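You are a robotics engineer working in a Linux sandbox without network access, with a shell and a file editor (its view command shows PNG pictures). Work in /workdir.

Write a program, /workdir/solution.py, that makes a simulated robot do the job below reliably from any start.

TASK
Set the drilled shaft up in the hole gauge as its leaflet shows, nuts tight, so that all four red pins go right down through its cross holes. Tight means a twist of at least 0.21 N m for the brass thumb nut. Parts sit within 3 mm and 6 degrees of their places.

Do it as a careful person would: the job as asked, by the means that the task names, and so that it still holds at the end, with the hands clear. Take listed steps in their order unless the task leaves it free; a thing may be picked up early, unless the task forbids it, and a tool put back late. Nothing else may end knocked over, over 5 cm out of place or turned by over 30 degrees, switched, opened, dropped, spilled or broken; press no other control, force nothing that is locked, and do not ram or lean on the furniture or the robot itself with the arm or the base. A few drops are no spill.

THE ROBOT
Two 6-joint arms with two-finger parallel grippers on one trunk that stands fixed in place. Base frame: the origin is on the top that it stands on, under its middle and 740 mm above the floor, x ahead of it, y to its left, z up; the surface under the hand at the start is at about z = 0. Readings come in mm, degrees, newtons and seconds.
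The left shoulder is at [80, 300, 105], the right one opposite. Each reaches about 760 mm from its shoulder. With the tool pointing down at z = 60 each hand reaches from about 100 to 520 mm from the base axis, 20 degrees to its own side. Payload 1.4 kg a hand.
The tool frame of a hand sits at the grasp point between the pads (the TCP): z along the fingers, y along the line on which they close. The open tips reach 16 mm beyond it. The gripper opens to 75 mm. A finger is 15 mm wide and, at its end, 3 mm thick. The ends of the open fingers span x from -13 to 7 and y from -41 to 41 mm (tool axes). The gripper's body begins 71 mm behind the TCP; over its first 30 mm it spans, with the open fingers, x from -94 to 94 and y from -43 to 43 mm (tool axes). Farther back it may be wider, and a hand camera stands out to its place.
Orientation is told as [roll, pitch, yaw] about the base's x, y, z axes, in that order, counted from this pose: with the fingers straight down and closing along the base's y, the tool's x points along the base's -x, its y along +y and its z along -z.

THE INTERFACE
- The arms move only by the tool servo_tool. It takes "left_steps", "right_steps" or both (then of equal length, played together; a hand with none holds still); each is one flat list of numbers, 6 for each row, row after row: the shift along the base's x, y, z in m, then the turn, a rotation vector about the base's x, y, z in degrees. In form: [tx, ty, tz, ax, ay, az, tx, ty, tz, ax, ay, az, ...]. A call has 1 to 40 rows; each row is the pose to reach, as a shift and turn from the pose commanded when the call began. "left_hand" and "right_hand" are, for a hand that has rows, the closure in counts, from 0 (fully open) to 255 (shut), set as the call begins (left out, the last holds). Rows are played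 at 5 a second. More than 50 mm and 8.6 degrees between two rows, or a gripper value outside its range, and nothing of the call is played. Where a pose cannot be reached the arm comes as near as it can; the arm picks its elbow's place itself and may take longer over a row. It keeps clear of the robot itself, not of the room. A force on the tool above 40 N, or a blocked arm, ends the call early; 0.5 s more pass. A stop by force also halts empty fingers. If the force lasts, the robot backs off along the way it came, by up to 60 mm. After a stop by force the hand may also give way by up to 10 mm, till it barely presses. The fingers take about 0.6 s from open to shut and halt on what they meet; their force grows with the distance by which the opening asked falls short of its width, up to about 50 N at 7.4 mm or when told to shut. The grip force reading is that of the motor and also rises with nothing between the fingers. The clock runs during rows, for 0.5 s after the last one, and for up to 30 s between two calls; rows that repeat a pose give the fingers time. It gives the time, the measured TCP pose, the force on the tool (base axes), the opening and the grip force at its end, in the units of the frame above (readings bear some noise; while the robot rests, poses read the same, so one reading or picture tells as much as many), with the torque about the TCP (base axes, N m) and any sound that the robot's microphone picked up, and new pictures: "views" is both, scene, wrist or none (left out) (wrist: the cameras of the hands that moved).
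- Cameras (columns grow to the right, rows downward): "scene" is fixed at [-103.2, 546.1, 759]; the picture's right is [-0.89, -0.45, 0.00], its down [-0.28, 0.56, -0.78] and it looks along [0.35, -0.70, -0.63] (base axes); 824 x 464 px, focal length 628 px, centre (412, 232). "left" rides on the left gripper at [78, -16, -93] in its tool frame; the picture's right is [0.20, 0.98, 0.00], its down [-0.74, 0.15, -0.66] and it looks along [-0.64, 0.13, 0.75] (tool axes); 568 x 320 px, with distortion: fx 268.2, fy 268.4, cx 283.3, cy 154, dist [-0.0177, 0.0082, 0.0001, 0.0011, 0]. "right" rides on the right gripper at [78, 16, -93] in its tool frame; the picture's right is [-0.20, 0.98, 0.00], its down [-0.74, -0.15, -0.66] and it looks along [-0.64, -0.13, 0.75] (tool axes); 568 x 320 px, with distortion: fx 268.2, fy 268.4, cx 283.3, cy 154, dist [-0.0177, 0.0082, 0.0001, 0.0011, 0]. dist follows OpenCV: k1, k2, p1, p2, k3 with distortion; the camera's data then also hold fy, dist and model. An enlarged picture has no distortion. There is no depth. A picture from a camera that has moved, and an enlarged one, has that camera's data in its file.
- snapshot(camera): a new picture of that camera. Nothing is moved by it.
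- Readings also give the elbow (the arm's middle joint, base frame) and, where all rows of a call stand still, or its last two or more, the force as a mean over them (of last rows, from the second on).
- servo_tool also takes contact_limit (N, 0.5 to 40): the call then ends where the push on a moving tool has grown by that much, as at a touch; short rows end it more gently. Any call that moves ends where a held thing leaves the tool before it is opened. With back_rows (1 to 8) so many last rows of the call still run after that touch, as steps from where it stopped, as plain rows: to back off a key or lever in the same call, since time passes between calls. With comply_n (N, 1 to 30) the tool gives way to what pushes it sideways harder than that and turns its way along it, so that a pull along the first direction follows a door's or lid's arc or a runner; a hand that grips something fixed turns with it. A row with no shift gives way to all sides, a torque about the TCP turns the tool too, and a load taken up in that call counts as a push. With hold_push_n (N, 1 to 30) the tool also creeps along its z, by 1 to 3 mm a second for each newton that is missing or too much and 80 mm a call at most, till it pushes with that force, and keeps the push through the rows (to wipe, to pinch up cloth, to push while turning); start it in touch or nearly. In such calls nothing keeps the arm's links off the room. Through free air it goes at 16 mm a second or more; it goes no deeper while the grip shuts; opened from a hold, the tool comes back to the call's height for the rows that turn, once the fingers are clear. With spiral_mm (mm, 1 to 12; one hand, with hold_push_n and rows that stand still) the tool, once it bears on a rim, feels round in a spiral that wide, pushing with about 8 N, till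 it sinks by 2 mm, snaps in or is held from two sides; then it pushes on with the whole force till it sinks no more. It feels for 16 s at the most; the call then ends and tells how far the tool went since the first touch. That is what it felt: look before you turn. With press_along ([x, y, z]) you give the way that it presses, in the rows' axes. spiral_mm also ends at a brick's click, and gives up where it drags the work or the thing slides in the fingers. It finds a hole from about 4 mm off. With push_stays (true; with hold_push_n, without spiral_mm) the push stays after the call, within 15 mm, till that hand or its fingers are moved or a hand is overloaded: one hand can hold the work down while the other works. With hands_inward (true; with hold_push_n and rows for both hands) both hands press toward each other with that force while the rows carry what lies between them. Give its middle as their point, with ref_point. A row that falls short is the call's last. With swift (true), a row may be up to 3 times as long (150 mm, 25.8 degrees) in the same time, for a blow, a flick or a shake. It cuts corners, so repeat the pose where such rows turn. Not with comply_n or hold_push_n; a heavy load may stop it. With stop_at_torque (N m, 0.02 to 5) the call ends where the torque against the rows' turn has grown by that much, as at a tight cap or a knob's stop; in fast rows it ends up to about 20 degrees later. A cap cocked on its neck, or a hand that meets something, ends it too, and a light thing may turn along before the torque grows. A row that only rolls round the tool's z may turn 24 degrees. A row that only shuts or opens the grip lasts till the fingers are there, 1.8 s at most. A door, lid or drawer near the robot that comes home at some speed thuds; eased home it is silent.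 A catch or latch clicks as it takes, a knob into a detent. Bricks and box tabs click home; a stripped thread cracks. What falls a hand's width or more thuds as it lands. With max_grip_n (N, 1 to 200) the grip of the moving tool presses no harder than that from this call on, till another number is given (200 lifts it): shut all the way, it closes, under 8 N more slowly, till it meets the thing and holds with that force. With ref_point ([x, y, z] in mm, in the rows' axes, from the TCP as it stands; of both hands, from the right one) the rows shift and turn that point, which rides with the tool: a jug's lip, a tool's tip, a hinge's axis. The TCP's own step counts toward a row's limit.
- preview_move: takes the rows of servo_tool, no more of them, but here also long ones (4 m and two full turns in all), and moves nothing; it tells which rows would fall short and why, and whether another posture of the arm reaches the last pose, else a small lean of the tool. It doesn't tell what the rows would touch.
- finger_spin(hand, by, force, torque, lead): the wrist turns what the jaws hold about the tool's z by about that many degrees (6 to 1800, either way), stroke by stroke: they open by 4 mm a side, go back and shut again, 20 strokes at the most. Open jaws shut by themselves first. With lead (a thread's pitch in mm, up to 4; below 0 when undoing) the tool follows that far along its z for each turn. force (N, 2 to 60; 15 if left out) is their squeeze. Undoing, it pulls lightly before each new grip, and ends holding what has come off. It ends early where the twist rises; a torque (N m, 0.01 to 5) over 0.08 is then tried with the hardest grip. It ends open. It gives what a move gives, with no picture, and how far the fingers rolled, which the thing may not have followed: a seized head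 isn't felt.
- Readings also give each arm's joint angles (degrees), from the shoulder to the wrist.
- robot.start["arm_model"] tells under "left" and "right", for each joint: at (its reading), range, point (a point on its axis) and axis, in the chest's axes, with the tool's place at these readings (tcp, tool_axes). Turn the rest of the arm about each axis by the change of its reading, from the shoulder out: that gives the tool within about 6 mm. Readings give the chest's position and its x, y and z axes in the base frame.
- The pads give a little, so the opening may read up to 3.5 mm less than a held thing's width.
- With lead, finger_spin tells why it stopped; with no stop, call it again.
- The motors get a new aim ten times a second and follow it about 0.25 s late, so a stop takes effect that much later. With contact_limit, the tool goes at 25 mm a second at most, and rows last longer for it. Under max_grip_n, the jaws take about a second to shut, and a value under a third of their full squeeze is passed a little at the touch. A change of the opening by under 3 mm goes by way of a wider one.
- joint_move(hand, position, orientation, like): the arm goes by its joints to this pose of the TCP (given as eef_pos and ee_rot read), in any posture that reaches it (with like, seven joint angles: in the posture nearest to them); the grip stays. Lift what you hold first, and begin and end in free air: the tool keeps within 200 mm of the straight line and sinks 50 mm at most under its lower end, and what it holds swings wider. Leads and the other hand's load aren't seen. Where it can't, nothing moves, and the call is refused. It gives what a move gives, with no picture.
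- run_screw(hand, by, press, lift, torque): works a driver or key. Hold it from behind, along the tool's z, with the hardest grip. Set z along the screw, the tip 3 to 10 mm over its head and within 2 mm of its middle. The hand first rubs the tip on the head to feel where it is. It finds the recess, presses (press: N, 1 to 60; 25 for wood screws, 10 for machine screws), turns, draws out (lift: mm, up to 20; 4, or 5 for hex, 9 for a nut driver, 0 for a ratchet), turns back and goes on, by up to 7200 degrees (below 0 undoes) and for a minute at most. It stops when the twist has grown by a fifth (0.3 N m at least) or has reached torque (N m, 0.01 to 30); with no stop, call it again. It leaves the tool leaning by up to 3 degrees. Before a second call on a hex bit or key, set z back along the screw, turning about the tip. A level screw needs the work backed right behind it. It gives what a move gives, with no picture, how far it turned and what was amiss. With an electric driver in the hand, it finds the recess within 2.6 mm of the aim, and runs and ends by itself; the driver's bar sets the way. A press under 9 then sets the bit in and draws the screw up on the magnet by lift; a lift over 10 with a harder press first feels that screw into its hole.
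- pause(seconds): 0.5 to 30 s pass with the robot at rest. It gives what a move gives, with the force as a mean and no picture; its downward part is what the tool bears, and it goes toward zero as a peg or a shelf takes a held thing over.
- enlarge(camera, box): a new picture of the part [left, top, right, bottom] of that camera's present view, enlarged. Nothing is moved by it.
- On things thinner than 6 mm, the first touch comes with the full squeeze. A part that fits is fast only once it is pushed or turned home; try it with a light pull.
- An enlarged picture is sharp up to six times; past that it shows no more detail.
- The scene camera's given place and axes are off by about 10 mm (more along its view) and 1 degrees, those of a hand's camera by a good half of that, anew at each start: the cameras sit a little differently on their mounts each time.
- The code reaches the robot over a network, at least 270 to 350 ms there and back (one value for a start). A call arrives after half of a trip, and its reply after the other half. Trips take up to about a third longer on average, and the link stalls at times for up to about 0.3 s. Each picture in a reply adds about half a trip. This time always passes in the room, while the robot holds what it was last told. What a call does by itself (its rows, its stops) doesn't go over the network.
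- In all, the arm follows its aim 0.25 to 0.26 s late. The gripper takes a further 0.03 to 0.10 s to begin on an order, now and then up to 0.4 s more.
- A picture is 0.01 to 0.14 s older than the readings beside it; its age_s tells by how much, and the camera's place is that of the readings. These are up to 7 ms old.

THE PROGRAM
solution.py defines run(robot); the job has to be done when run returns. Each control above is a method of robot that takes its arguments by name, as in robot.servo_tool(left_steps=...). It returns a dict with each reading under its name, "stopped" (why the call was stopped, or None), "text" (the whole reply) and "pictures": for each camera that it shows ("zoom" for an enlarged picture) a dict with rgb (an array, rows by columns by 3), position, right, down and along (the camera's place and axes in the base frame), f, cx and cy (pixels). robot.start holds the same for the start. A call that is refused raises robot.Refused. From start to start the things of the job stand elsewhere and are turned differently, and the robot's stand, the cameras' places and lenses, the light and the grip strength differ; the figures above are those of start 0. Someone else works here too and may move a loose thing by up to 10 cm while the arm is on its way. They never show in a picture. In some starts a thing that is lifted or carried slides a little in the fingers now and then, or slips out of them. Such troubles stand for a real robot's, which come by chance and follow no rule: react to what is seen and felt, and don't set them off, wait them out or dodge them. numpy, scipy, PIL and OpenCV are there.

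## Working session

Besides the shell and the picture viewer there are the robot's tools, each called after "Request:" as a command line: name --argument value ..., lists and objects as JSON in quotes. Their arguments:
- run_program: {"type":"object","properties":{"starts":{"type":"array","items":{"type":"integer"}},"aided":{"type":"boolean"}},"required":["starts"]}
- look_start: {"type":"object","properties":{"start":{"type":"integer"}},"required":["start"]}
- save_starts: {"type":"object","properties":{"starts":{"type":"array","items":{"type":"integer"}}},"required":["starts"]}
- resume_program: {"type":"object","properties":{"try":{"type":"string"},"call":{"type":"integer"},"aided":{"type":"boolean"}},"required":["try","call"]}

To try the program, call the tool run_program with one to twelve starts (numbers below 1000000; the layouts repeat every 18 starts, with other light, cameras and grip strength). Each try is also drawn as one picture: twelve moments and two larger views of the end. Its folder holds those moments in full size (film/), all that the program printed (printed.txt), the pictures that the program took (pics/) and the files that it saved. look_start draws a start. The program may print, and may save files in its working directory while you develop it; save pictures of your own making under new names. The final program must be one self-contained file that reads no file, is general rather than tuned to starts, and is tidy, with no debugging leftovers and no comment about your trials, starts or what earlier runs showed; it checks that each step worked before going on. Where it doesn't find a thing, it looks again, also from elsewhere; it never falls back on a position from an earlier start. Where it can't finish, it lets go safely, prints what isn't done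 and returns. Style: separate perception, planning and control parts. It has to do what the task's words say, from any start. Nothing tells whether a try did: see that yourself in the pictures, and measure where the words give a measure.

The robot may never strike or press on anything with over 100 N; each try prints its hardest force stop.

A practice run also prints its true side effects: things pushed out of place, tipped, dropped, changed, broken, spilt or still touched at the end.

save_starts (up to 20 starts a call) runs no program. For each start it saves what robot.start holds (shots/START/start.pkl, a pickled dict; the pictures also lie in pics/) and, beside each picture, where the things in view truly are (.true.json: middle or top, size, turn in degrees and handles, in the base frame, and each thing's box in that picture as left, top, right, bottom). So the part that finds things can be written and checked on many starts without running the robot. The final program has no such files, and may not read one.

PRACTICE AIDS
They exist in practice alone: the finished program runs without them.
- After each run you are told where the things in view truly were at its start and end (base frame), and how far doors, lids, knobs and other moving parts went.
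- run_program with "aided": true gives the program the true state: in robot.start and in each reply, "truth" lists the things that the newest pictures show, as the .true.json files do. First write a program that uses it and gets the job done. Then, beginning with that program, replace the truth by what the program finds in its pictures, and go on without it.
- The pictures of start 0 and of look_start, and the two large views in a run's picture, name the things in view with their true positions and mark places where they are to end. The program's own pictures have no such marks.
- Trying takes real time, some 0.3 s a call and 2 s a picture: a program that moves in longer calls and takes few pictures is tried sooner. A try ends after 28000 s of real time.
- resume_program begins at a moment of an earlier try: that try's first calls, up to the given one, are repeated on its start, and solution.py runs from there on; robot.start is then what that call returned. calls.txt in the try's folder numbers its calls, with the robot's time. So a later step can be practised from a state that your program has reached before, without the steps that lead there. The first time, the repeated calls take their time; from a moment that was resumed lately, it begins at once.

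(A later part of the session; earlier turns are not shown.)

```bash
cd /workdir/dev/src; cat 25_hand.py 30_parts.py
```

```text
# ======================================================================================
# Perception: the robot's own hands and arms
# ======================================================================================

OPEN = 75.0
MOUNTS = {"right": small_move([77.9, 15.75, -93.5, -29.44, -36.2, 96.93]),
          "left": small_move([77.7, -16.25, -94.7, -34.25, -27.9, 74.75])}
# Sections of a finger: place along the tool's z, far end along its x, thickness.
FINGER = np.array([(14.0, -8.0, 3.0), (-13.4, -32.0, 7.7), (-50.8, -72.0, 23.3), (-64.0, -85.0, 23.3)])
FINGER_FRONT = 6.3
FINGER_TIP = np.array([(FINGER_FRONT, 0, 16), (0, 0, 16), (-9.8, 0, 12)])


def finger_shape(opening):
    """The edges of the fingers that the hand's camera sees, and the solids that block its view."""
    shape = Shape(pitch=1.5)
    for sign in (1, -1):
        def corner(x, y, z):
            return np.array([x, sign * (y + opening / 2), z])
        tip, tip_out, heel = corner(6.2, -0.5, 13.4), corner(6.2, 3.0, 13.4), corner(-8.1, -0.3, 10.9)
        kink, shoulder, root = corner(6.3, 7.7, -13.4), corner(6.3, 23.3, -50.8), corner(6.3, 23.3, -63.0)
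        inward, outward = -sign * Y, sign * Y + 0.3 * Z
        shape.edge(tip_out, kink, X, outward)
        shape.edge(kink + 0.05 * (shoulder - kink), shoulder + 0.05 * (kink - shoulder), X, outward)
        shape.edge(shoulder - 2 * Z, root + 2 * Z, X, sign * Y)
        shape.edge(tip, tip_out, X, Z, 2)
        shape.edge(tip - 6 * Z + 0.35 * sign * Y, corner(6.5, 3.1, -50.6), X, inward, 0.4)
        shape.edge(tip, heel, inward, Z)
        shape.edge(heel, corner(-46.5, 1.9, -32.3), inward, 0.7 * Z - X)
        if sign > 0:
            shape.edge(root - 2 * Y, root - 16 * Y, X, -Z)
    return shape


def finger_cover(opening):
    cover = Shape()
    for sign in (1, -1):
        for sections in zip(FINGER, FINGER[1:]):
            cover.solid([(x, sign * (opening / 2 + y), z) for z, back, thickness in sections
                         for x in (back, FINGER_FRONT) for y in ((14 - z) / 30 - 0.4, thickness)])
    cover.solid(list(itertools.product((-94, 9), (-48, 48), (-100, -62))))
    return cover


@functools.lru_cache(maxsize=None)
def hand_spheres(opening):
    """Spheres (middle, radius) that wrap the hand, in the tool's frame."""
    rows = []
    for z in (16, 12, 7, 1, -6, -13, -21, -30, -40, -51, -62):
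        back, thickness = (np.interp(-z, -FINGER[:, 0], FINGER[:, k]) for k in (1, 2))
        if z == 16:
            back = 0
        places = np.linspace(back, FINGER_FRONT, 2 + int((FINGER_FRONT - back) / (6 + (16 - z) / 8)))
        for x, y, sign in itertools.product(places, (0, thickness), (1, -1)):
            rows.append((x, sign * (opening / 2 + y), z, 0.05 * (16 - z)))
    rows += [(x, y, -86, 22) for x in (-76, -44, -12) for y in (-28, 0, 28)]
    rows += [(-44, 0, -115, 42), (15, 0, -108, 16), (45, 0, -102, 16), (80, -12, -96, 24), (80, 12, -96, 24)]
    return np.array(rows, float)


class ArmModel:
    """Where a hand and its camera truly are, and the motor angles that take them to a place."""

    # Joint offsets, sag of four joints per N m, move of the arm's foot, move of the camera.
    USUAL = np.r_[0, 0, -1, 0, 0, 0, 0.04, 0.25, 0.1, 0.3, 0, 0, 0, 0, -1, 0, np.zeros(6)]
    SPREAD = np.r_[[2] * 6, 0.04, 0.15, 0.15, 0.3, 12, 12, 6, 1, 1, 1, [0.6] * 3, [0.2] * 3]

    def __init__(self, side):
        self.side = side
        self.foot = np.array([60.0, -300.0 * SIDE[side], 0.0])
        other = self.foot * (1, -1, 1)
        # Lines (end, end, distance) off which the robot keeps this hand: both arms' feet, the parked arm, trunk and mast.
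        self.bounds = [(foot + (0, -73, 37), foot + (0, 73, 37), 42) for foot in (self.foot, other)]
        self.bounds += [(self.foot, self.foot + 105 * Z, 38), (other + (10, 0, 70), other + (10, 0, 370), 58),
                        (0 * Z, 110 * Z, 42), (np.array([-21, 0, 117]), np.array([-168, 0, 563]), 24)]
        self.seen_mount = MOUNTS[side]
        self.setbacks = []      # tool poses at which a step has failed
        self._set(self.USUAL)

    def _set(self, errors):
        self.offsets, self.sag = errors[:6], errors[6:10]
        self.stand = pose(self.foot) @ small_move(errors[10:16]) @ pose(-self.foot)
        self.stand_back = inverse(self.stand)
        self.mount = self.seen_mount @ small_move(errors[16:])

    def _bend(self, joints):
        _, shoulder, elbow, wrist, lean, _ = np.radians(joints)
        pitch = shoulder + elbow + wrist
        at_wrist = 1.7 * np.sin(pitch)
        at_elbow = at_wrist + 5.3 * np.sin(shoulder + elbow - 0.24)
        loads = (at_elbow + 8.8 * np.sin(shoulder), at_elbow, at_wrist, -0.6 * np.cos(lean) * np.cos(pitch))
        bend = self.offsets.copy()
        bend[1:5] += self.sag * loads
        return bend

    def tool(self, joints):
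        return self.stand @ tool_pose(self.side, joints + self._bend(joints))

    def camera(self, joints):
        return self.tool(joints) @ self.mount

    def joints(self, tool, margin=-np.inf):
        """Motor angles for a tool pose; None unless all are at least margin inside their ranges."""
        true = solve_joints(self.side, self.stand_back @ tool)
        if true is None:
            return None
        joints = true - self._bend(true - self._bend(true - self.offsets))
        return joints if joint_margin(joints) >= margin else None

    def gaps(self, joints, carried, obstacles, table=0.0):
        """Gaps around the wrist and the spheres that it carries: first to the robot itself, then to each obstacle."""
        _, _, wrist, roll, tool = (self.stand @ frame for frame in arm_frames(self.side, joints + self._bend(joints)))
        spheres = np.vstack([np.c_[carry(tool, carried[:, :3]), carried[:, 3]],
                             np.r_[wrist[:3, 3], 45], np.r_[roll[:3, 3], 48]])
        shoulder, elbow, _, _, read = arm_frames(self.side, joints)
        points = carry(read @ inverse(tool), spheres[:, :3])
        own = min((line_distances(points, a, b) - spheres[:, 3]).min() - bound
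                  for a, b, bound in self.bounds + [(shoulder[:3, 3], elbow[:3, 3], 47)])
        return np.r_[own, obstacles.gaps(spheres, table)]

    def room(self, joints, carried, obstacles, table=0.0):
        return float(self.gaps(joints, carried, obstacles, table).min())

    def find_mount(self, picture):
        """Places the camera on the hand by the open fingers in its picture; gives the fit's score."""
        shape, usual = finger_shape(OPEN), MOUNTS[self.side]
        doubt = spread((3.5, 4.0, 6.5), 0.5, usual)
        fits = [fit_shape(shape, inverse(usual), doubt, [picture], (), (6, 3, 1.5), inverse(usual @ pose(shift)))
                for shift in itertools.product((-5, 5), (-8, 0, 8), (-6, 6))]
        best = fit_shape(shape, inverse(usual), doubt, [picture], (), (2, 1, 0.6),
                         max(fits, key=lambda fit: fit.support).pose)
        self.mount = self.seen_mount = inverse(best.pose)
        return best.score

    def calibrate(self, landmark, sightings, movable):
        """Fits the arm's errors to sightings (motor angles, pose before the camera) of a landmark.

        Gives the landmark's pose, which may slide on the table if movable, and the misfit.
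        """
        def moved(scaled):
            x, y, yaw = scaled[-3:] * (40, 40, 6) * movable
            return landmark @ pose((x, y, 0), rot_z(yaw))

        def misses(scaled):
            self._set(self.USUAL + scaled[:-3] * self.SPREAD)
            place = moved(scaled)
            moves = [as_move(inverse(self.camera(joints) @ seen) @ place) for joints, seen in sightings]
            return np.r_[(np.array(moves) / (0.7, 0.7, 0.7, 0.25, 0.25, 0.25)).ravel(), scaled]

        scaled = np.zeros(len(self.USUAL) + 3)
        for loss in ("linear", "soft_l1"):
            scaled = least_squares(misses, scaled, loss=loss, f_scale=2, ftol=1e-3, max_nfev=15).x
        return moved(scaled), float(np.median(np.abs(misses(scaled)[:6 * len(sightings)])))


# ======================================================================================
# The parts of the gauge: how they look, lie and may be gripped, and where they belong
# ======================================================================================

PLATE = 18.0                    # height of the base's top
BAR_LEVEL = PLATE + 35          # height of the posts
STUDS, DOWELS, PIN_HOLES = (101.1, -101.1), (61.2, -61.2), (13, -13, 39, -39)
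ALONG_X = pose(rotation=np.array([Y, Z, X]).T)

# A way of lying: the footprint (half sizes, at a level) that a tint then fills, the poses that share it, and
# whether it comes only from a fall, or from being kept in a holder.
Lie = namedtuple("Lie", "tint level footprint poses fallen kept", defaults=[False, False])
# A place in the gauge: how far above it the part first touches, and the points that must meet.
Seat = namedtuple("Seat", "name kind pose entry feelers")


class Grip:
    """The tool's pose in the part's frame, the width between the fingers and a penalty."""

    def __init__(self, tool, width, cost):
        self.tool, self.width, self.cost = tool, width, cost


class Kind:
    """A kind of thing.

    twins are the turns after which it is the same as before; found is the least share of its edges that a
    picture must bear out; makeshifts are (pose, penalty) in which it may be left in a seat if no hand gets it home.
    """

    def __init__(self, name, count, shape, boxes, lies, twins=(), grips=(), spheres=(), found=0.72, makeshifts=()):
        self.name, self.count, self.shape, self.boxes, self.lies = name, count, shape, boxes, lies
        self.twins, self.found, self.makeshifts = [pose(rotation=twin) for twin in twins], found, list(makeshifts)
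        self.grips, self.spheres = grips, np.array(spheres, float)
        self.middle = (shape.corners.min(0) + shape.corners.max(0)) / 2
        self.size = float(np.linalg.norm(shape.corners - self.middle, axis=1).max())
        self.heart = carry(inverse(lies[0].poses[0]), lies[0].level * Z)


def grip_at(bite, closing, tilt, width, place, cost=0.0):
    """A grip from above, tilted about its closing axis, with the point bite at place in the tool."""
    ahead = turn(np.multiply(closing, tilt)) @ -Z
    rotation = np.array([np.cross(closing, ahead), closing, ahead]).T
    return Grip(pose(bite - rotation @ place, rotation), width, cost)


def low_grip(bite, tilt, lean, width, height, less=0.0):
    """A grip of a point at a height over the table, as deep as the fingertips of a leaning hand may go, or less."""
    down = rot_y(-lean) @ Z
    side = (3 * down[0] - 1) * X
    depth = ((FINGER_TIP - side) @ down).max() - height + 0.6
    return grip_at(bite, Y, tilt, width, side + (depth + less) / down[2] * Z, 6 * less)


def lying(middle, rotation, height, span):
    """Poses with the point middle at a height, turned about the upright through a span of angles."""
    return [pose(height * Z, rot_z(yaw) @ rotation) @ pose(-middle) for yaw in range(0, span, 30)]


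def make_base():
    shape = Shape(teal, 2.5)
    shape.block((-125, -44.85, 2.4), (125, 44.85, PLATE), 0.5)
    boxes = [((-125, -45, 0), (125, 45, PLATE), 0)]
    for x in STUDS:
        top = BAR_LEVEL + 24.2
        shape.lathe(pose((x, 0, 0)), [(0, PLATE), (10, PLATE), (10, BAR_LEVEL - 1.6), (8.4, BAR_LEVEL),
                                      (4, BAR_LEVEL), (4, top - 1), (3, top), (0, top)])
        boxes += [((x - 10, -10, 0), (x + 10, 10, BAR_LEVEL), 10), ((x - 4, -4, 0), (x + 4, 4, top), 4)]
    for x, y in itertools.product(DOWELS, (13, -13)):
        shape.lathe(pose((x, y, PLATE)), [(0, 0), (2.95, 0), (2.95, 8), (2.35, 8.6), (0, 8.6)])
        boxes.append(((x - 3, y - 3, 0), (x + 3, y + 3, PLATE + 8.6), 3))
    return Kind("base", 1, shape, boxes, [Lie(teal, 12, (125, 45), [pose()])])


def make_holder():
    shape = Shape(None, 2.5)
    shape.block((-40, -40, 0), (40, 40, 35), 0.5)
    return Kind("pin holder", 1, shape, [((-41, -41, 0), (41, 41, 35), 0)], [Lie(wood, 22, (42, 42), [pose()])])


def make_vee():
    shape = Shape(None, 1.5)
    half = [(0, 0), (23, 0), (23, 30), (11, 30), (0, 19)]
    shape.prism(ALONG_X, half[1:] + [(-y, z) for y, z in half[3:0:-1]], -10, 10)
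    for sign in (1, -1):
        shape.solid([(x, sign * y, z) for x in (-10, 10) for y, z in half])
    middle = 15 * Z
    lies = [Lie(slate, height, (27, 27), lying(middle, rotation, height, span), rotation[2, 2] < 1)
            for rotation, height, span in ((rot_x(0), 15, 180), (rot_y(90), 10, 360), (rot_x(90), 23, 360),
                                           (rot_x(180), 15, 180))]
    grips = [grip_at(middle, closing, tilt, width, (-2, 0, 8), cost)
             for closing, width, cost in ((Y, 46, 0), (X, 20, 3)) for tilt in range(-180, 180, 15)]
    grips += [low_grip(middle, 90 * sign + lean, lean, 46, 10, 1) for sign in (1, -1) for lean in (45, -45, 55, -55)]
    spheres = [(x, y, z, 5) for x in (-6, 6) for y in (-19, -6, 6, 19) for z in (5, 25)]
    return Kind("vee block", 2, shape, [((-10, -23, 0), (10, 23, 30), 0)], lies, (rot_z(0), rot_z(180)), grips, spheres)


def make_shaft():
    shape = Shape(lit, 2.5)
    half = [(5, 73.8), (4, 73.8), (4, 90), (0, 90)]
    shape.lathe(ALONG_X, [(r, -x) for r, x in half[::-1]] + half)
    angles = np.radians(np.arange(15, 360, 30.0))
    radial = np.c_[np.cos(angles), np.sin(angles), 0 * angles]
    for x, sign in itertools.product(PIN_HOLES, (1, -1)):
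        rim = 1.6 * radial + np.sqrt(25 - (1.6 * radial[:, 1:2]) ** 2) * sign * Z
        outward = unit(rim * (0, 1, 1))
        shape.add(rim + x * X, unit(np.cross(outward, radial)), outward, -outward - 0.1 * radial, 2, True)
    lies = [Lie(unwooden, 21, (68, 4.5), [pose((x, 0, 21)) for x in range(-21, 22, 7)], kept=True),
            Lie(gleam, 5, (90, 4.5), [pose(5 * Z, rot_x(roll)) for roll in range(0, 180, 30)], True)]
    grips = [grip_at(0 * Z, Y, tilt, 10, (-2, 0, depth), cost) for tilt in (0, 15, -15) for depth, cost in ((6, 0), (11, 8))]
    grips = [Grip(pose(rotation=rot_x(roll)) @ grip.tool, 10, grip.cost) for grip in grips for roll in range(-90, 90, 10)]
    twins = [rot_z(yaw) @ rot_x(roll) for yaw in (0, 180) for roll in (0, 180)]
    return Kind("shaft", 1, shape, [((-90, -5, -5), (90, 5, 5), 0)], lies, twins, grips,
                [(x, 0, 0, 5) for x in np.linspace(-86, 86, 19)], 0.56,
                [(pose(rotation=rot_x(sign * roll)), 150 + 2 * roll) for roll in (20, 40, 60) for sign in (1, -1)])


def make_bar():
    shape = Shape(yellow, 2.5)
    shape.prism(pose(), [(-116, -14), (116, -14), (116, 14), (-116, 14)], 0, 12)
    shape.solid(list(itertools.product((-116, 116), (-14, 14), (0, 10.3))))
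    for x, radius in [(x, 1.78) for x in PIN_HOLES] + [(x, 4.28) for x in STUDS]:
        shape.ring(pose(x * X), radius + 1.4, 12, (0, 1), (-1, 1))
        shape.ring(pose(x * X), radius, 10.6, (-1, 1), (-1, 0))
    grips = [grip_at(6 * Z, Y, tilt, 28, (-1, 0, 10)) for tilt in (0, 10, -10, 20, -20)]
    return Kind("bar", 1, shape, [((-116, -14, 0), (116, 14, 12), 0)], [Lie(yellow, 9, (116, 14), [pose()])],
                (rot_z(0), rot_z(180)), grips, [(x, y, 6, 6) for x in np.linspace(-111, 111, 21) for y in (-9, 9)])


def make_nut():
    shape = Shape(None, 1.5, 0.8)
    shape.lathe(pose(), [(0, 7), (14.6, 7), (14.6, 16), (0, 16)])
    shape.lathe(pose(), [(0, 0), (8, 0), (8, 7), (0, 7)], 0.5)
    shape.ring(pose(), 4.9, 16, (0, 1), (-1, 1))
    shape.ring(pose(), 4.9, 0, (0, -1), (-1, -1))
    middle = 11.5 * Z
    lies = [Lie(brass, 13, (14, 14), [pose()]),
            Lie(brass, 14, (12, 12), lying(middle, rot_x(90), 14.8, 360), True),
            Lie(brass, 14, (13, 13), lying(middle, rot_x(46.7), 13.8, 360), True),
            Lie(brass, 8, (14, 14), lying(middle, rot_x(180), 4.5, 1), True)]
    grips = [grip_at(middle, Y, tilt, 29.5, (0, 0, 7.5)) for tilt in sorted(range(-135, 136, 15), key=abs)]
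    grips += [low_grip(middle, 180 + tilt, tilt, 29.5, 4.5) for tilt in range(-60, 61, 15)]
    spheres = [(9 * np.cos(a), 9 * np.sin(a), 11, 6) for a in np.arange(8) * np.pi / 4] + [(0, 0, 7, 7)]
    return Kind("thumb nut", 2, shape, [((-15, -15, 0), (15, 15, 16), 15)], lies,
                [rot_z(yaw) for yaw in range(0, 360, 15)], grips, spheres)


def make_pin():
    shape = Shape(red, 1.2)
    shape.lathe(pose(), [(0, 0), (6, 0), (7, 1), (7, 19), (6, 20), (0, 20)], tinted=True)
    shape.lathe(pose(), [(0, -30), (0.4, -30), (1.4, -25.6), (1.4, 0), (0, 0)], 0.5)
    lies = [Lie(red, 45, (8, 8), [pose(35 * Z)], kept=True), Lie(red, 7, (8, 8), lying(10 * Z, rot_y(90), 7, 360))]
    grips = [grip_at(10 * Z, Y, tilt, 14, (-1, 0, 9)) for tilt in (0, -15, 15, -30, 30)]
    grips += [low_grip(11 * Z, sign * tilt, sign * (tilt - 90), 14, 7, less) for sign in (1, -1)
              for tilt in (55, 62, 70, 80, 90, 105, 120) for less in ((0, 2.5) if 70 < tilt < 120 else (0,))]
    spheres = [(0, 0, z, 7) for z in (5, 15)] + [(0, 0, z, 2) for z in (-7, -14, -21, -28)]
    return Kind("pin", 4, shape, [((-7, -7, 0), (7, 7, 20), 7), ((-1.5, -1.5, -30), (1.5, 1.5, 0), 1.5)], lies,
                [rot_z(yaw) for yaw in range(0, 360, 15)], grips, spheres,
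                makeshifts=[(pose(short * Z), 3 * short) for short in (4, 8)])


BASE, HOLDER, VEE, SHAFT, BAR, NUT, PIN = (
    make() for make in (make_base, make_holder, make_vee, make_shaft, make_bar, make_nut, make_pin))
LOOSE_KINDS = (HOLDER, BAR, SHAFT, VEE, NUT, PIN)
SHAFT_REST = ((-72, -20, -21), (72, 20, -12), 0), ((-72, -20, -21), (-50, 20, 2), 0), ((50, -20, -21), (72, 20, 2), 0)
STEPS = [[Seat("vee block %d" % (i + 1), VEE, pose((x, 0, PLATE)), 8.6, (13 * Y, -13 * Y)) for i, x in enumerate(DOWELS)],
         [Seat("shaft", SHAFT, pose((0, 0, PLATE + 26.07)), 12, [(x, 0, z) for x in DOWELS for z in (-7, 7)])],
         [Seat("bar", BAR, pose(BAR_LEVEL * Z), 24.2, [x * X for x in STUDS])],
         [Seat("thumb nut %d" % (i + 1), NUT, pose((x, 0, BAR_LEVEL + 12)), 12.2, (0 * Z, 16 * Z))
          for i, x in enumerate(STUDS)],
         [Seat("pin %d" % (i + 1), PIN, pose((x, 0, BAR_LEVEL + 12)), 30, (-30 * Z, -10 * Z))
          for i, x in enumerate(PIN_HOLES)]]
SEATS = [seat for step in STEPS for seat in step]


def misfit(seat, place):
    """How far a part, at a pose in the gauge's frame, is beside its seat and how far above it."""
    misses = min((carry(place, seat.feelers) - carry(seat.pose @ twin, seat.feelers) for twin in seat.kind.twins),
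                 key=lambda misses: misses.std(0).sum())
    return float(np.linalg.norm(misses[:, :2], axis=1).max()), float(misses[:, 2].max())
```

```bash
cd /workdir/dev/src; cat 40_bench.py
```

```text
# ======================================================================================
# Perception: finding things and keeping track of them
# ======================================================================================

CELL = 2.5          # of the maps on which footprints are sought
ROUND = 30          # footprints shorter than this are taken as discs


class View:
    """What a hand's camera shows from one posture: its whole picture and enlarged parts."""

    def __init__(self, picture, model, joints, opening, enlarge):
        self.pictures, self.model, self.joints, self.enlarge = [picture], model, joints, enlarge
        self.fingers, self._free = finger_cover(opening), None

    @property
    def camera(self):
        return self.model.camera(self.joints)

    def zoom(self, points, border):
        """Adds an enlarged picture of points in the room, with a border around them, unless there is one."""
        whole, points = self.pictures[0], carry(inverse(self.camera), points)
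        pixels, border = whole.project(points), border * whole.focal[0] / max(points[:, 2].mean(), 50)
        low, high = (np.clip(corner, 0, whole.size) for corner in (pixels.min(0) - border, pixels.max(0) + border))
        share = max(((high - low) / whole.size).max(), 0.17)
        if share < 0.75 and not any(p.focal[0] * share > 0.7 * whole.focal[0] and p.contains(p.project(points), 8).all()
                                    for p in self.pictures):
            size = (share * whole.size).astype(int)
            corner = np.clip((low + high - size) / 2, 1, whole.size - size - 1).astype(int)
            self.pictures.append(self.enlarge(np.r_[corner, corner + size].tolist()))

    def shows(self, points):
        """The pixels of points in the room, and whether the hand leaves them in sight."""
        whole = self.pictures[0]
        if self._free is None:
            columns, rows = np.meshgrid(*(np.arange(2, size, 4) for size in whole.size))
            ends = carry(self.model.mount, 300 * whole.rays(np.c_[columns.ravel(), rows.ravel()]))
            self._free = ~self.fingers.hides(self.model.mount[:3, 3], ends, 1.5).reshape(rows.shape)
        points = carry(inverse(self.camera), points)
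        pixels = whole.project(points)
        cells = np.clip(pixels / 4, 0, np.array(self._free.shape[::-1]) - 1).astype(int)
        return pixels, whole.contains(pixels, 2) & (points[..., 2] > 30) & self._free[cells[..., 1], cells[..., 0]]

    def fit(self, shape, guess, covariance, covers=(), reaches=(4, 2, 1, 0.5), begins=()):
        """As fit_shape, with all poses in the room, from the best of some begins; covers lists (shape, pose)."""
        camera = self.camera
        back = inverse(camera)
        covers = [(self.fingers, inverse(self.model.mount), 1.0)] + [(c, back @ place, -0.4) for c, place in covers]
        guess, prior = back @ guess, np.linalg.inv(covariance)

        def merit(fit):
            move = as_move(inverse(guess) @ fit.pose)
            return fit.merit * (1 - 0.008 * move @ prior @ move)

        rough = [fit_shape(shape, guess, covariance, self.pictures, covers, reaches[:2], back @ begin) for begin in begins]
        begin = max(rough, key=merit).pose if rough else None
        fit = fit_shape(shape, guess, covariance, self.pictures, covers, reaches[bool(rough):], begin)
        fit.pose = camera @ fit.pose
        return fit


def scatter(place, covariance, count):
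    """A pose, and others spread around it as its covariance suggests."""
    moves = np.random.default_rng(0).normal(0, 1.2, (count // 2, 6)) @ np.linalg.cholesky(covariance).T
    return [place] + [place @ small_move(sign * move) for move in moves for sign in (1, -1)]


def level_spread(place, shift, height, tilt, yaw):
    """Covariance of a thing's pose from its deviations along and about the room's axes."""
    return spread((shift, shift, height), (tilt, tilt, yaw), pose(rotation=place[:3, :3].T))


def level_grid(low, high, step, level):
    x, y = np.mgrid[low[0]:high[0]:step, low[1]:high[1]:step]
    return np.dstack([x, y, np.full(x.shape, float(level))])


def footprint_masks(footprint, yaw):
    """The inside of a footprint, and a band around it."""
    length, width = footprint
    reach = int((np.hypot(length, width) + 18) / CELL)
    x, y = np.tensordot(rot_z(-yaw)[:2, :2], CELL * np.mgrid[-reach:reach + 1, -reach:reach + 1], 1)
    gap = np.hypot(x, y) - length if length < ROUND else np.maximum(np.abs(x) - length, np.abs(y) - width)
    masks = ramp(-gap, 0, width / 2), (gap > 2) & (gap < 9 + min(width, 20) / 3)
    return [(mask / mask.sum()).astype(np.float32) for mask in masks]


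def footprints(view, lie, area, most):
    """Where in an area (low and high corner) a lie's tint fills its footprint: (merit, frame), best first."""
    (length, width), (low, high) = lie.footprint, np.asarray(area, float)
    grid = level_grid(low - length, high + length, CELL, lie.level)
    pixels, shown = view.shows(grid)
    grid = grid[..., :2]
    if not shown.any():
        return []
    tint = lie.tint(cv2.blur(view.pictures[0].rgb, (3, 3))).astype(np.float32)
    tint = cv2.remap(tint, pixels.astype(np.float32), None, cv2.INTER_LINEAR)
    maps = np.dstack([tint * shown, shown]).astype(np.float32)
    yaws = [0] if length < ROUND else np.arange(0, 90 if length == width else 180, np.clip(40 * width / length, 3, 10))
    merits = []
    for yaw in yaws:
        inside, around = (cv2.filter2D(maps, -1, mask, borderType=cv2.BORDER_CONSTANT)
                          for mask in footprint_masks(lie.footprint, yaw))
        merits.append((inside[..., 0] / (inside[..., 1] + 0.05) - around[..., 0] / (around[..., 1] + 0.05))
                      * ramp(inside[..., 1], 0.15, 0.7))
    merit = np.max(merits, axis=0) * np.all((grid >= low) & (grid <= high), axis=2)
    found = []
    while len(found) < most and merit.max() > 0.25:
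        cell = np.unravel_index(merit.argmax(), merit.shape)
        frame = pose((*grid[cell], 0), rot_z(yaws[int(np.argmax([m[cell] for m in merits]))]))
        found.append((float(merit[cell]), frame))
        x, y = np.moveaxis((grid - grid[cell]) @ frame[:2, :2], -1, 0)
        merit[(np.abs(x) < length + 5) & (np.abs(y) < width + 5)] = 0
    return found


class Thing:
    """A thing with its pose, the height at which its middle rests and the distance it was measured from."""

    def __init__(self, kind, place):
        self.kind, self.pose, self.distance = kind, place, np.inf
        self.level = self.middle[2]

    @property
    def middle(self):
        return carry(self.pose, self.kind.middle)

    @property
    def corners(self):
        return carry(self.pose, self.kind.shape.corners)

    @property
    def boxes(self):
        return [upright_box(*box, self.pose) for box in self.kind.boxes]


def find_base(view, area):
    """The best fit of the gauge's base in a view, or None."""
    fits = [view.fit(BASE.shape, frame, level_spread(frame, 15, 15, 5, 5), (), (20, 10, 5, 2.5, 1.5))
            for _, frame in footprints(view, BASE.lies[0], area, 2)]
    return max((fit for fit in fits if fit.score > 0.6 and fit.seen > 0.5), key=lambda fit: fit.support, default=None)


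def sight_base(view, frame):
    """The fit of the base in a view, where it is known to be about at frame; or None."""
    fit = view.fit(BASE.shape, frame, spread(8, 3), (), (12, 6, 3, 1.5, 1))
    if fit.score < 0.75:
        fit = find_base(view, (frame[:2, 3] - 70, frame[:2, 3] + 70))
        if fit and fit.pose[:3, 0] @ frame[:3, 0] < 0:
            fit.pose = fit.pose @ pose(rotation=rot_z(180))
    return fit if fit and fit.score > 0.68 and fit.seen > 0.4 else None


class Bench:
    """What is known of the gauge, of the parts that sit in it and of those that lie around."""

    def __init__(self, frame):
        self.frame = frame
        self.gauge, self.loose, self.seated, self.held = BASE.shape, [], {}, None
        self.rest, self.hints, self.looks = [], [], []
        self.strayed, self.upset = set(), set()     # kinds that have been lost, and that may have toppled
        x, y = frame[:2, 3]
        self.area = np.array([(50, y - 430), (x + 180, y + 290)])
        self.outskirts = self.area + [(-60, -140), (20, 140)]
        self.cells = level_grid(*self.outskirts, 20, 10)
        self.unseen = np.all((self.cells[..., :2] >= self.area[0]) & (self.cells[..., :2] <= self.area[1]), axis=-1) * 1.0

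    @property
    def things(self):
        return [Thing(BASE, self.frame)] + self.loose + list(self.seated.values())

    def missing(self, kind):
        return kind.count - sum(thing.kind is kind for thing in self.things + [self.held] if thing)

    @property
    def incomplete(self):
        return any(self.missing(kind) for kind in LOOSE_KINDS)

    def in_gauge(self, thing):
        return inverse(self.frame) @ thing.pose

    def spares(self, kind):
        return [thing for thing in self.loose if thing.kind is kind]

    def mark(self, seat, filled):
        """Notes whether a seat is filled; what sits in it helps to fix the gauge in pictures."""
        self.seated.pop(seat.name, None)
        if filled:
            self.seated[seat.name] = Thing(seat.kind, self.frame @ seat.pose)
        self.gauge = Shape()
        self.gauge.join(BASE.shape, pose())
        for other in SEATS:
            if other.name in self.seated:
                self.gauge.join(other.kind.shape, other.pose)

    def covers(self, view, target, size, without=None):
        """The known things that may stand between the camera and a ball around a point."""
        eye = view.camera[:3, 3]
        return [(thing.kind.shape, thing.pose) for thing in self.things
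                if thing is not without and line_distances(thing.middle, eye, target) < thing.kind.size + size]

    def measure(self, view, thing, guess, covariance, reaches, begins=()):
        covers = self.covers(view, thing.middle, thing.kind.size, thing)
        return view.fit(thing.kind.shape, guess, covariance, covers, reaches, begins)

    def confirm(self, view, thing):
        """Measures a loose thing anew; gives whether it is there, or None if the view cannot tell."""
        distance = norm(thing.middle - view.camera[:3, 3])
        if distance > 400 or not view.shows(thing.middle)[1]:
            return None
        guess = shifted(thing.pose, (thing.level - thing.middle[2]) * Z)
        covariance = level_spread(guess, 4, 1.5, 2, 3 if thing.kind.size > 50 else 8)
        if thing.kind is SHAFT:
            covariance[3, 3] = 12 ** 2
        begins = scatter(guess, covariance, 0 if distance > 250 else 40 if thing.kind is SHAFT else 10)
        fit = self.measure(view, thing, guess, covariance, (4, 2, 1.2, 0.7), begins)
        trace('confirm', thing.kind, view, fit, distance, guess)  #DEV
        if fit.seen > 0.3 and fit.score > thing.kind.found - 0.1:
            if distance < thing.distance + 20:
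                thing.pose, thing.distance = fit.pose, distance
            return True
        return False if fit.seen > 0.6 and fit.score < 0.55 * thing.kind.found and distance < 290 else None

    def sight_gauge(self, view, frame, seat=None):
        """The gauge's pose as a view shows it, where it is about at frame and a seat may be filled; or None."""
        covers = [(thing.kind.shape, thing.pose) for thing in self.loose + [self.held]
                  if thing and norm(thing.middle - frame[:3, 3]) < 200]
        covers += [(seat.kind.shape, frame @ seat.pose)] if seat else []
        covariance = spread(2.5, 0.8)
        fit = view.fit(self.gauge, frame, covariance, covers, (4, 2, 1, 0.6))
        if fit.score < 0.72:
            fit = view.fit(self.gauge, frame, covariance, covers, (4, 2, 1, 0.6), scatter(frame, 2 * covariance, 12))
        trace('gauge', self.gauge, view, fit, as_move(inverse(frame) @ fit.pose), frame)  #DEV
        return fit.pose if fit.score > 0.45 else None

    def sight_seat(self, view, frame, seat):
        """The pose, in the gauge's frame, of a part that stands in or on a seat; None if none is seen."""
        guess = frame @ seat.pose
        covariance = level_spread(guess, 1.0, seat.entry, 1.0 if seat.kind is BAR else 2.5, 2)
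        begins = [shifted(guess, height * Z) for height in np.arange(0, seat.entry + 2, 3)]
        if seat.kind is SHAFT:
            covariance = spread((1, 0.7, 2), (40, 1, 1))
            begins += [guess @ pose(rotation=rot_x(roll)) for roll in range(-90, 90, 10)]
        view.zoom(np.vstack([carry(begin, np.clip(seat.kind.shape.corners, -45, 45)) for begin in begins]), 6)
        fit = view.fit(seat.kind.shape, guess, covariance, [(self.gauge, frame)], (3, 1.5, 0.8, 0.5), begins)
        trace('check', seat.kind, view, fit, np.array(misfit(seat, inverse(frame) @ fit.pose)), guess)  #DEV
        return inverse(frame) @ fit.pose if fit.score > seat.kind.found - 0.1 and fit.seen > 0.25 else None

    def sight_load(self, view, tool, load):
        """The pose in the hand of the held thing, which may have slid from where it was; or None."""
        kind, guess, pads = self.held.kind, tool @ load, inverse(load) @ pose(8 * Z)
        view.zoom(carry(guess, np.clip(kind.shape.corners, -45, 45)), 10)
        covariance = spread((1.5, 0.7, 1.5), (4 if kind is SHAFT else 1.5, 3, 1.5), pads)
        covers = self.covers(view, carry(guess, kind.middle), kind.size)
        fit = view.fit(kind.shape, guess, covariance, covers, (3, 1.5, 0.8, 0.5))
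        if fit.score < 0.88:
            covariance = spread((5, 0.7, 5), (15 if kind is SHAFT else 1.5, 6 if kind.size > 50 else 15, 1.5), pads)
            slid = view.fit(kind.shape, guess, covariance, covers, (3, 1.5, 0.8, 0.5), scatter(guess, covariance, 40))
            if slid.score > max(fit.score + 0.06, 0.75) and slid.support > fit.support:
                fit = slid
        trace('load', kind, view, fit, as_move(inverse(tool) @ fit.pose @ inverse(load)), guess)  #DEV
        return inverse(tool) @ fit.pose if fit.score > 0.5 else None

    def taken(self, point, kind):
        """Whether a point lies in or close to a known thing, other than what a kind is kept in."""
        boxes = [box for thing in self.things if (thing.kind, kind) != (HOLDER, PIN) for box in thing.boxes]
        return Obstacles(boxes + self.rest * (kind is not SHAFT)).clearance(np.r_[point, 0][None], -99) < 5

    def haunts(self, kind):
        """The lies in which a kind is sought, each with its area; what has fallen may lie on other things."""
        area = self.outskirts if kind in self.strayed else self.area
        if kind not in self.upset or kind is HOLDER:
            return [(lie, area) for lie in kind.lies if not lie.fallen]
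        plate = Thing(BASE, self.frame).corners[:, :2]
        floors = [(0, area), (PLATE, plate)]
        floors += [(thing.corners[:, 2].max(), thing.corners[:, :2]) for thing in self.spares(HOLDER) + self.spares(BAR)]
        floors += [(level, plate) for level, there in ((PLATE + 31, kind in (BAR, SHAFT)), (BAR_LEVEL + 12, "bar" in self.seated))
                   if there]
        return [(lie._replace(level=lie.level + top, poses=[shifted(place, top * Z) for place in lie.poses]),
                 (outline.min(0), outline.max(0))) for top, outline in floors for lie in kind.lies if not (top and lie.kept)]

    def identify(self, view, kind, lie, frame):
        """The best fit among the poses that share a footprint, and the thing in that pose."""
        things = [Thing(kind, frame @ place) for place in lie.poses]
        view.zoom(np.vstack([thing.corners for thing in things]), 5)
        spreads = [level_spread(thing.pose, 5, 1.5, 2, 3 if kind.size > 50 else 10) for thing in things]
        rough = [self.measure(view, thing, thing.pose, covariance, (6, 3, 1.5)) for thing, covariance in zip(things, spreads)]
        best = int(np.argmax([fit.merit for fit in rough]))
        thing, begins = things[best], scatter(rough[best].pose, spreads[best] / 3, 16 * (kind is SHAFT))
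        fit = self.measure(view, thing, thing.pose, spreads[best], (2, 1.5, 1, 0.6), begins)
        if kind in self.upset and 0.4 < fit.score < 0.85:
            covariance = level_spread(fit.pose, 5, 7, 6 if kind.size > 50 else 18, 3 if kind.size > 50 else 12)
            aslant = self.measure(view, thing, fit.pose, covariance, (5, 2.5, 1.2, 0.6), scatter(fit.pose, covariance, 30))
            if aslant.score > max(fit.score + 0.08, 0.8) and aslant.support > fit.support:
                fit, thing = aslant, Thing(kind, aslant.pose)
        thing.pose, thing.distance = fit.pose, norm(thing.middle - view.camera[:3, 3])
        return fit, thing

    def discover(self, view, kind):
        """Adds the things of a kind that a view shows well, and notes where it hints at others."""
        eye, found, sights = view.camera[:3, 3], [], []
        for lie, area in self.haunts(kind):
            for merit, frame in footprints(view, lie, area, kind.count + 1):
                heart = frame[:3, 3] + lie.level * Z
                if self.taken(heart, kind):
                    continue
                outline = np.array([(1, 0), (-1, 0), (0, 1), (0, -1)]) * lie.footprint @ frame[:3, :2].T
                if norm(heart - eye) < 400 and merit > 0.35 and view.shows(heart + 0.8 * outline)[1].all():
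                    found.append(self.identify(view, kind, lie, frame))
                    trace('cand', kind, view, found[-1][0], merit, frame)  #DEV
                    merit *= found[-1][0].score
                self.hints.append((merit, kind, heart + 1.15 * outline))
        for fit, thing in sorted(found, key=lambda pair: -pair[0].score):
            sight = unit(carry(fit.pose, kind.heart) - eye)
            if (fit.score > kind.found and fit.seen > (0.45 if kind is PIN else 0.7) and self.missing(kind)
                    and all(norm(sight - other) * thing.distance > 9 for other in sights)):
                sights.append(sight)
                self.loose.append(thing)
                if kind is SHAFT and not self.rest and thing.level > 20:
                    level = pose((*thing.middle[:2], 21), rot_z(heading(fit.pose[:3, 0])))
                    self.rest = [upright_box(*box, level) for box in SHAFT_REST]

    def review(self, view):
        """Checks the loose things in a view and looks in it for those that are missing."""
        for thing in list(self.loose):
            if self.confirm(view, thing) is False:
                self.lose(thing, thing.middle)
        for kind in LOOSE_KINDS:
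            if self.missing(kind):
                self.discover(view, kind)
        shown = view.shows(self.cells)[1]
        self.unseen *= np.where(shown, 0.1 + 0.9 * ramp(np.linalg.norm(self.cells - view.camera[:3, 3], axis=-1), 300, 480), 1)

    def lose(self, thing, point, fallen=False):
        """Gives up what is known of a thing, which is likely to be near a point."""
        if fallen:
            self.upset.add(thing.kind)
        self.loose = [other for other in self.loose if other is not thing]
        self.strayed.add(thing.kind)
        self.unseen = 0.2 * self.unseen + np.exp(-(np.linalg.norm(self.cells[..., :2] - point[:2], axis=-1) / 110) ** 2)
        self.hints, self.looks = [], []

    def doubt(self, kind):
        """Makes the next search for a kind go over everything anew."""
        self.strayed.add(kind)
        self.upset.add(kind)
        self.unseen[:] = 1
        self.hints, self.looks = [], []
```

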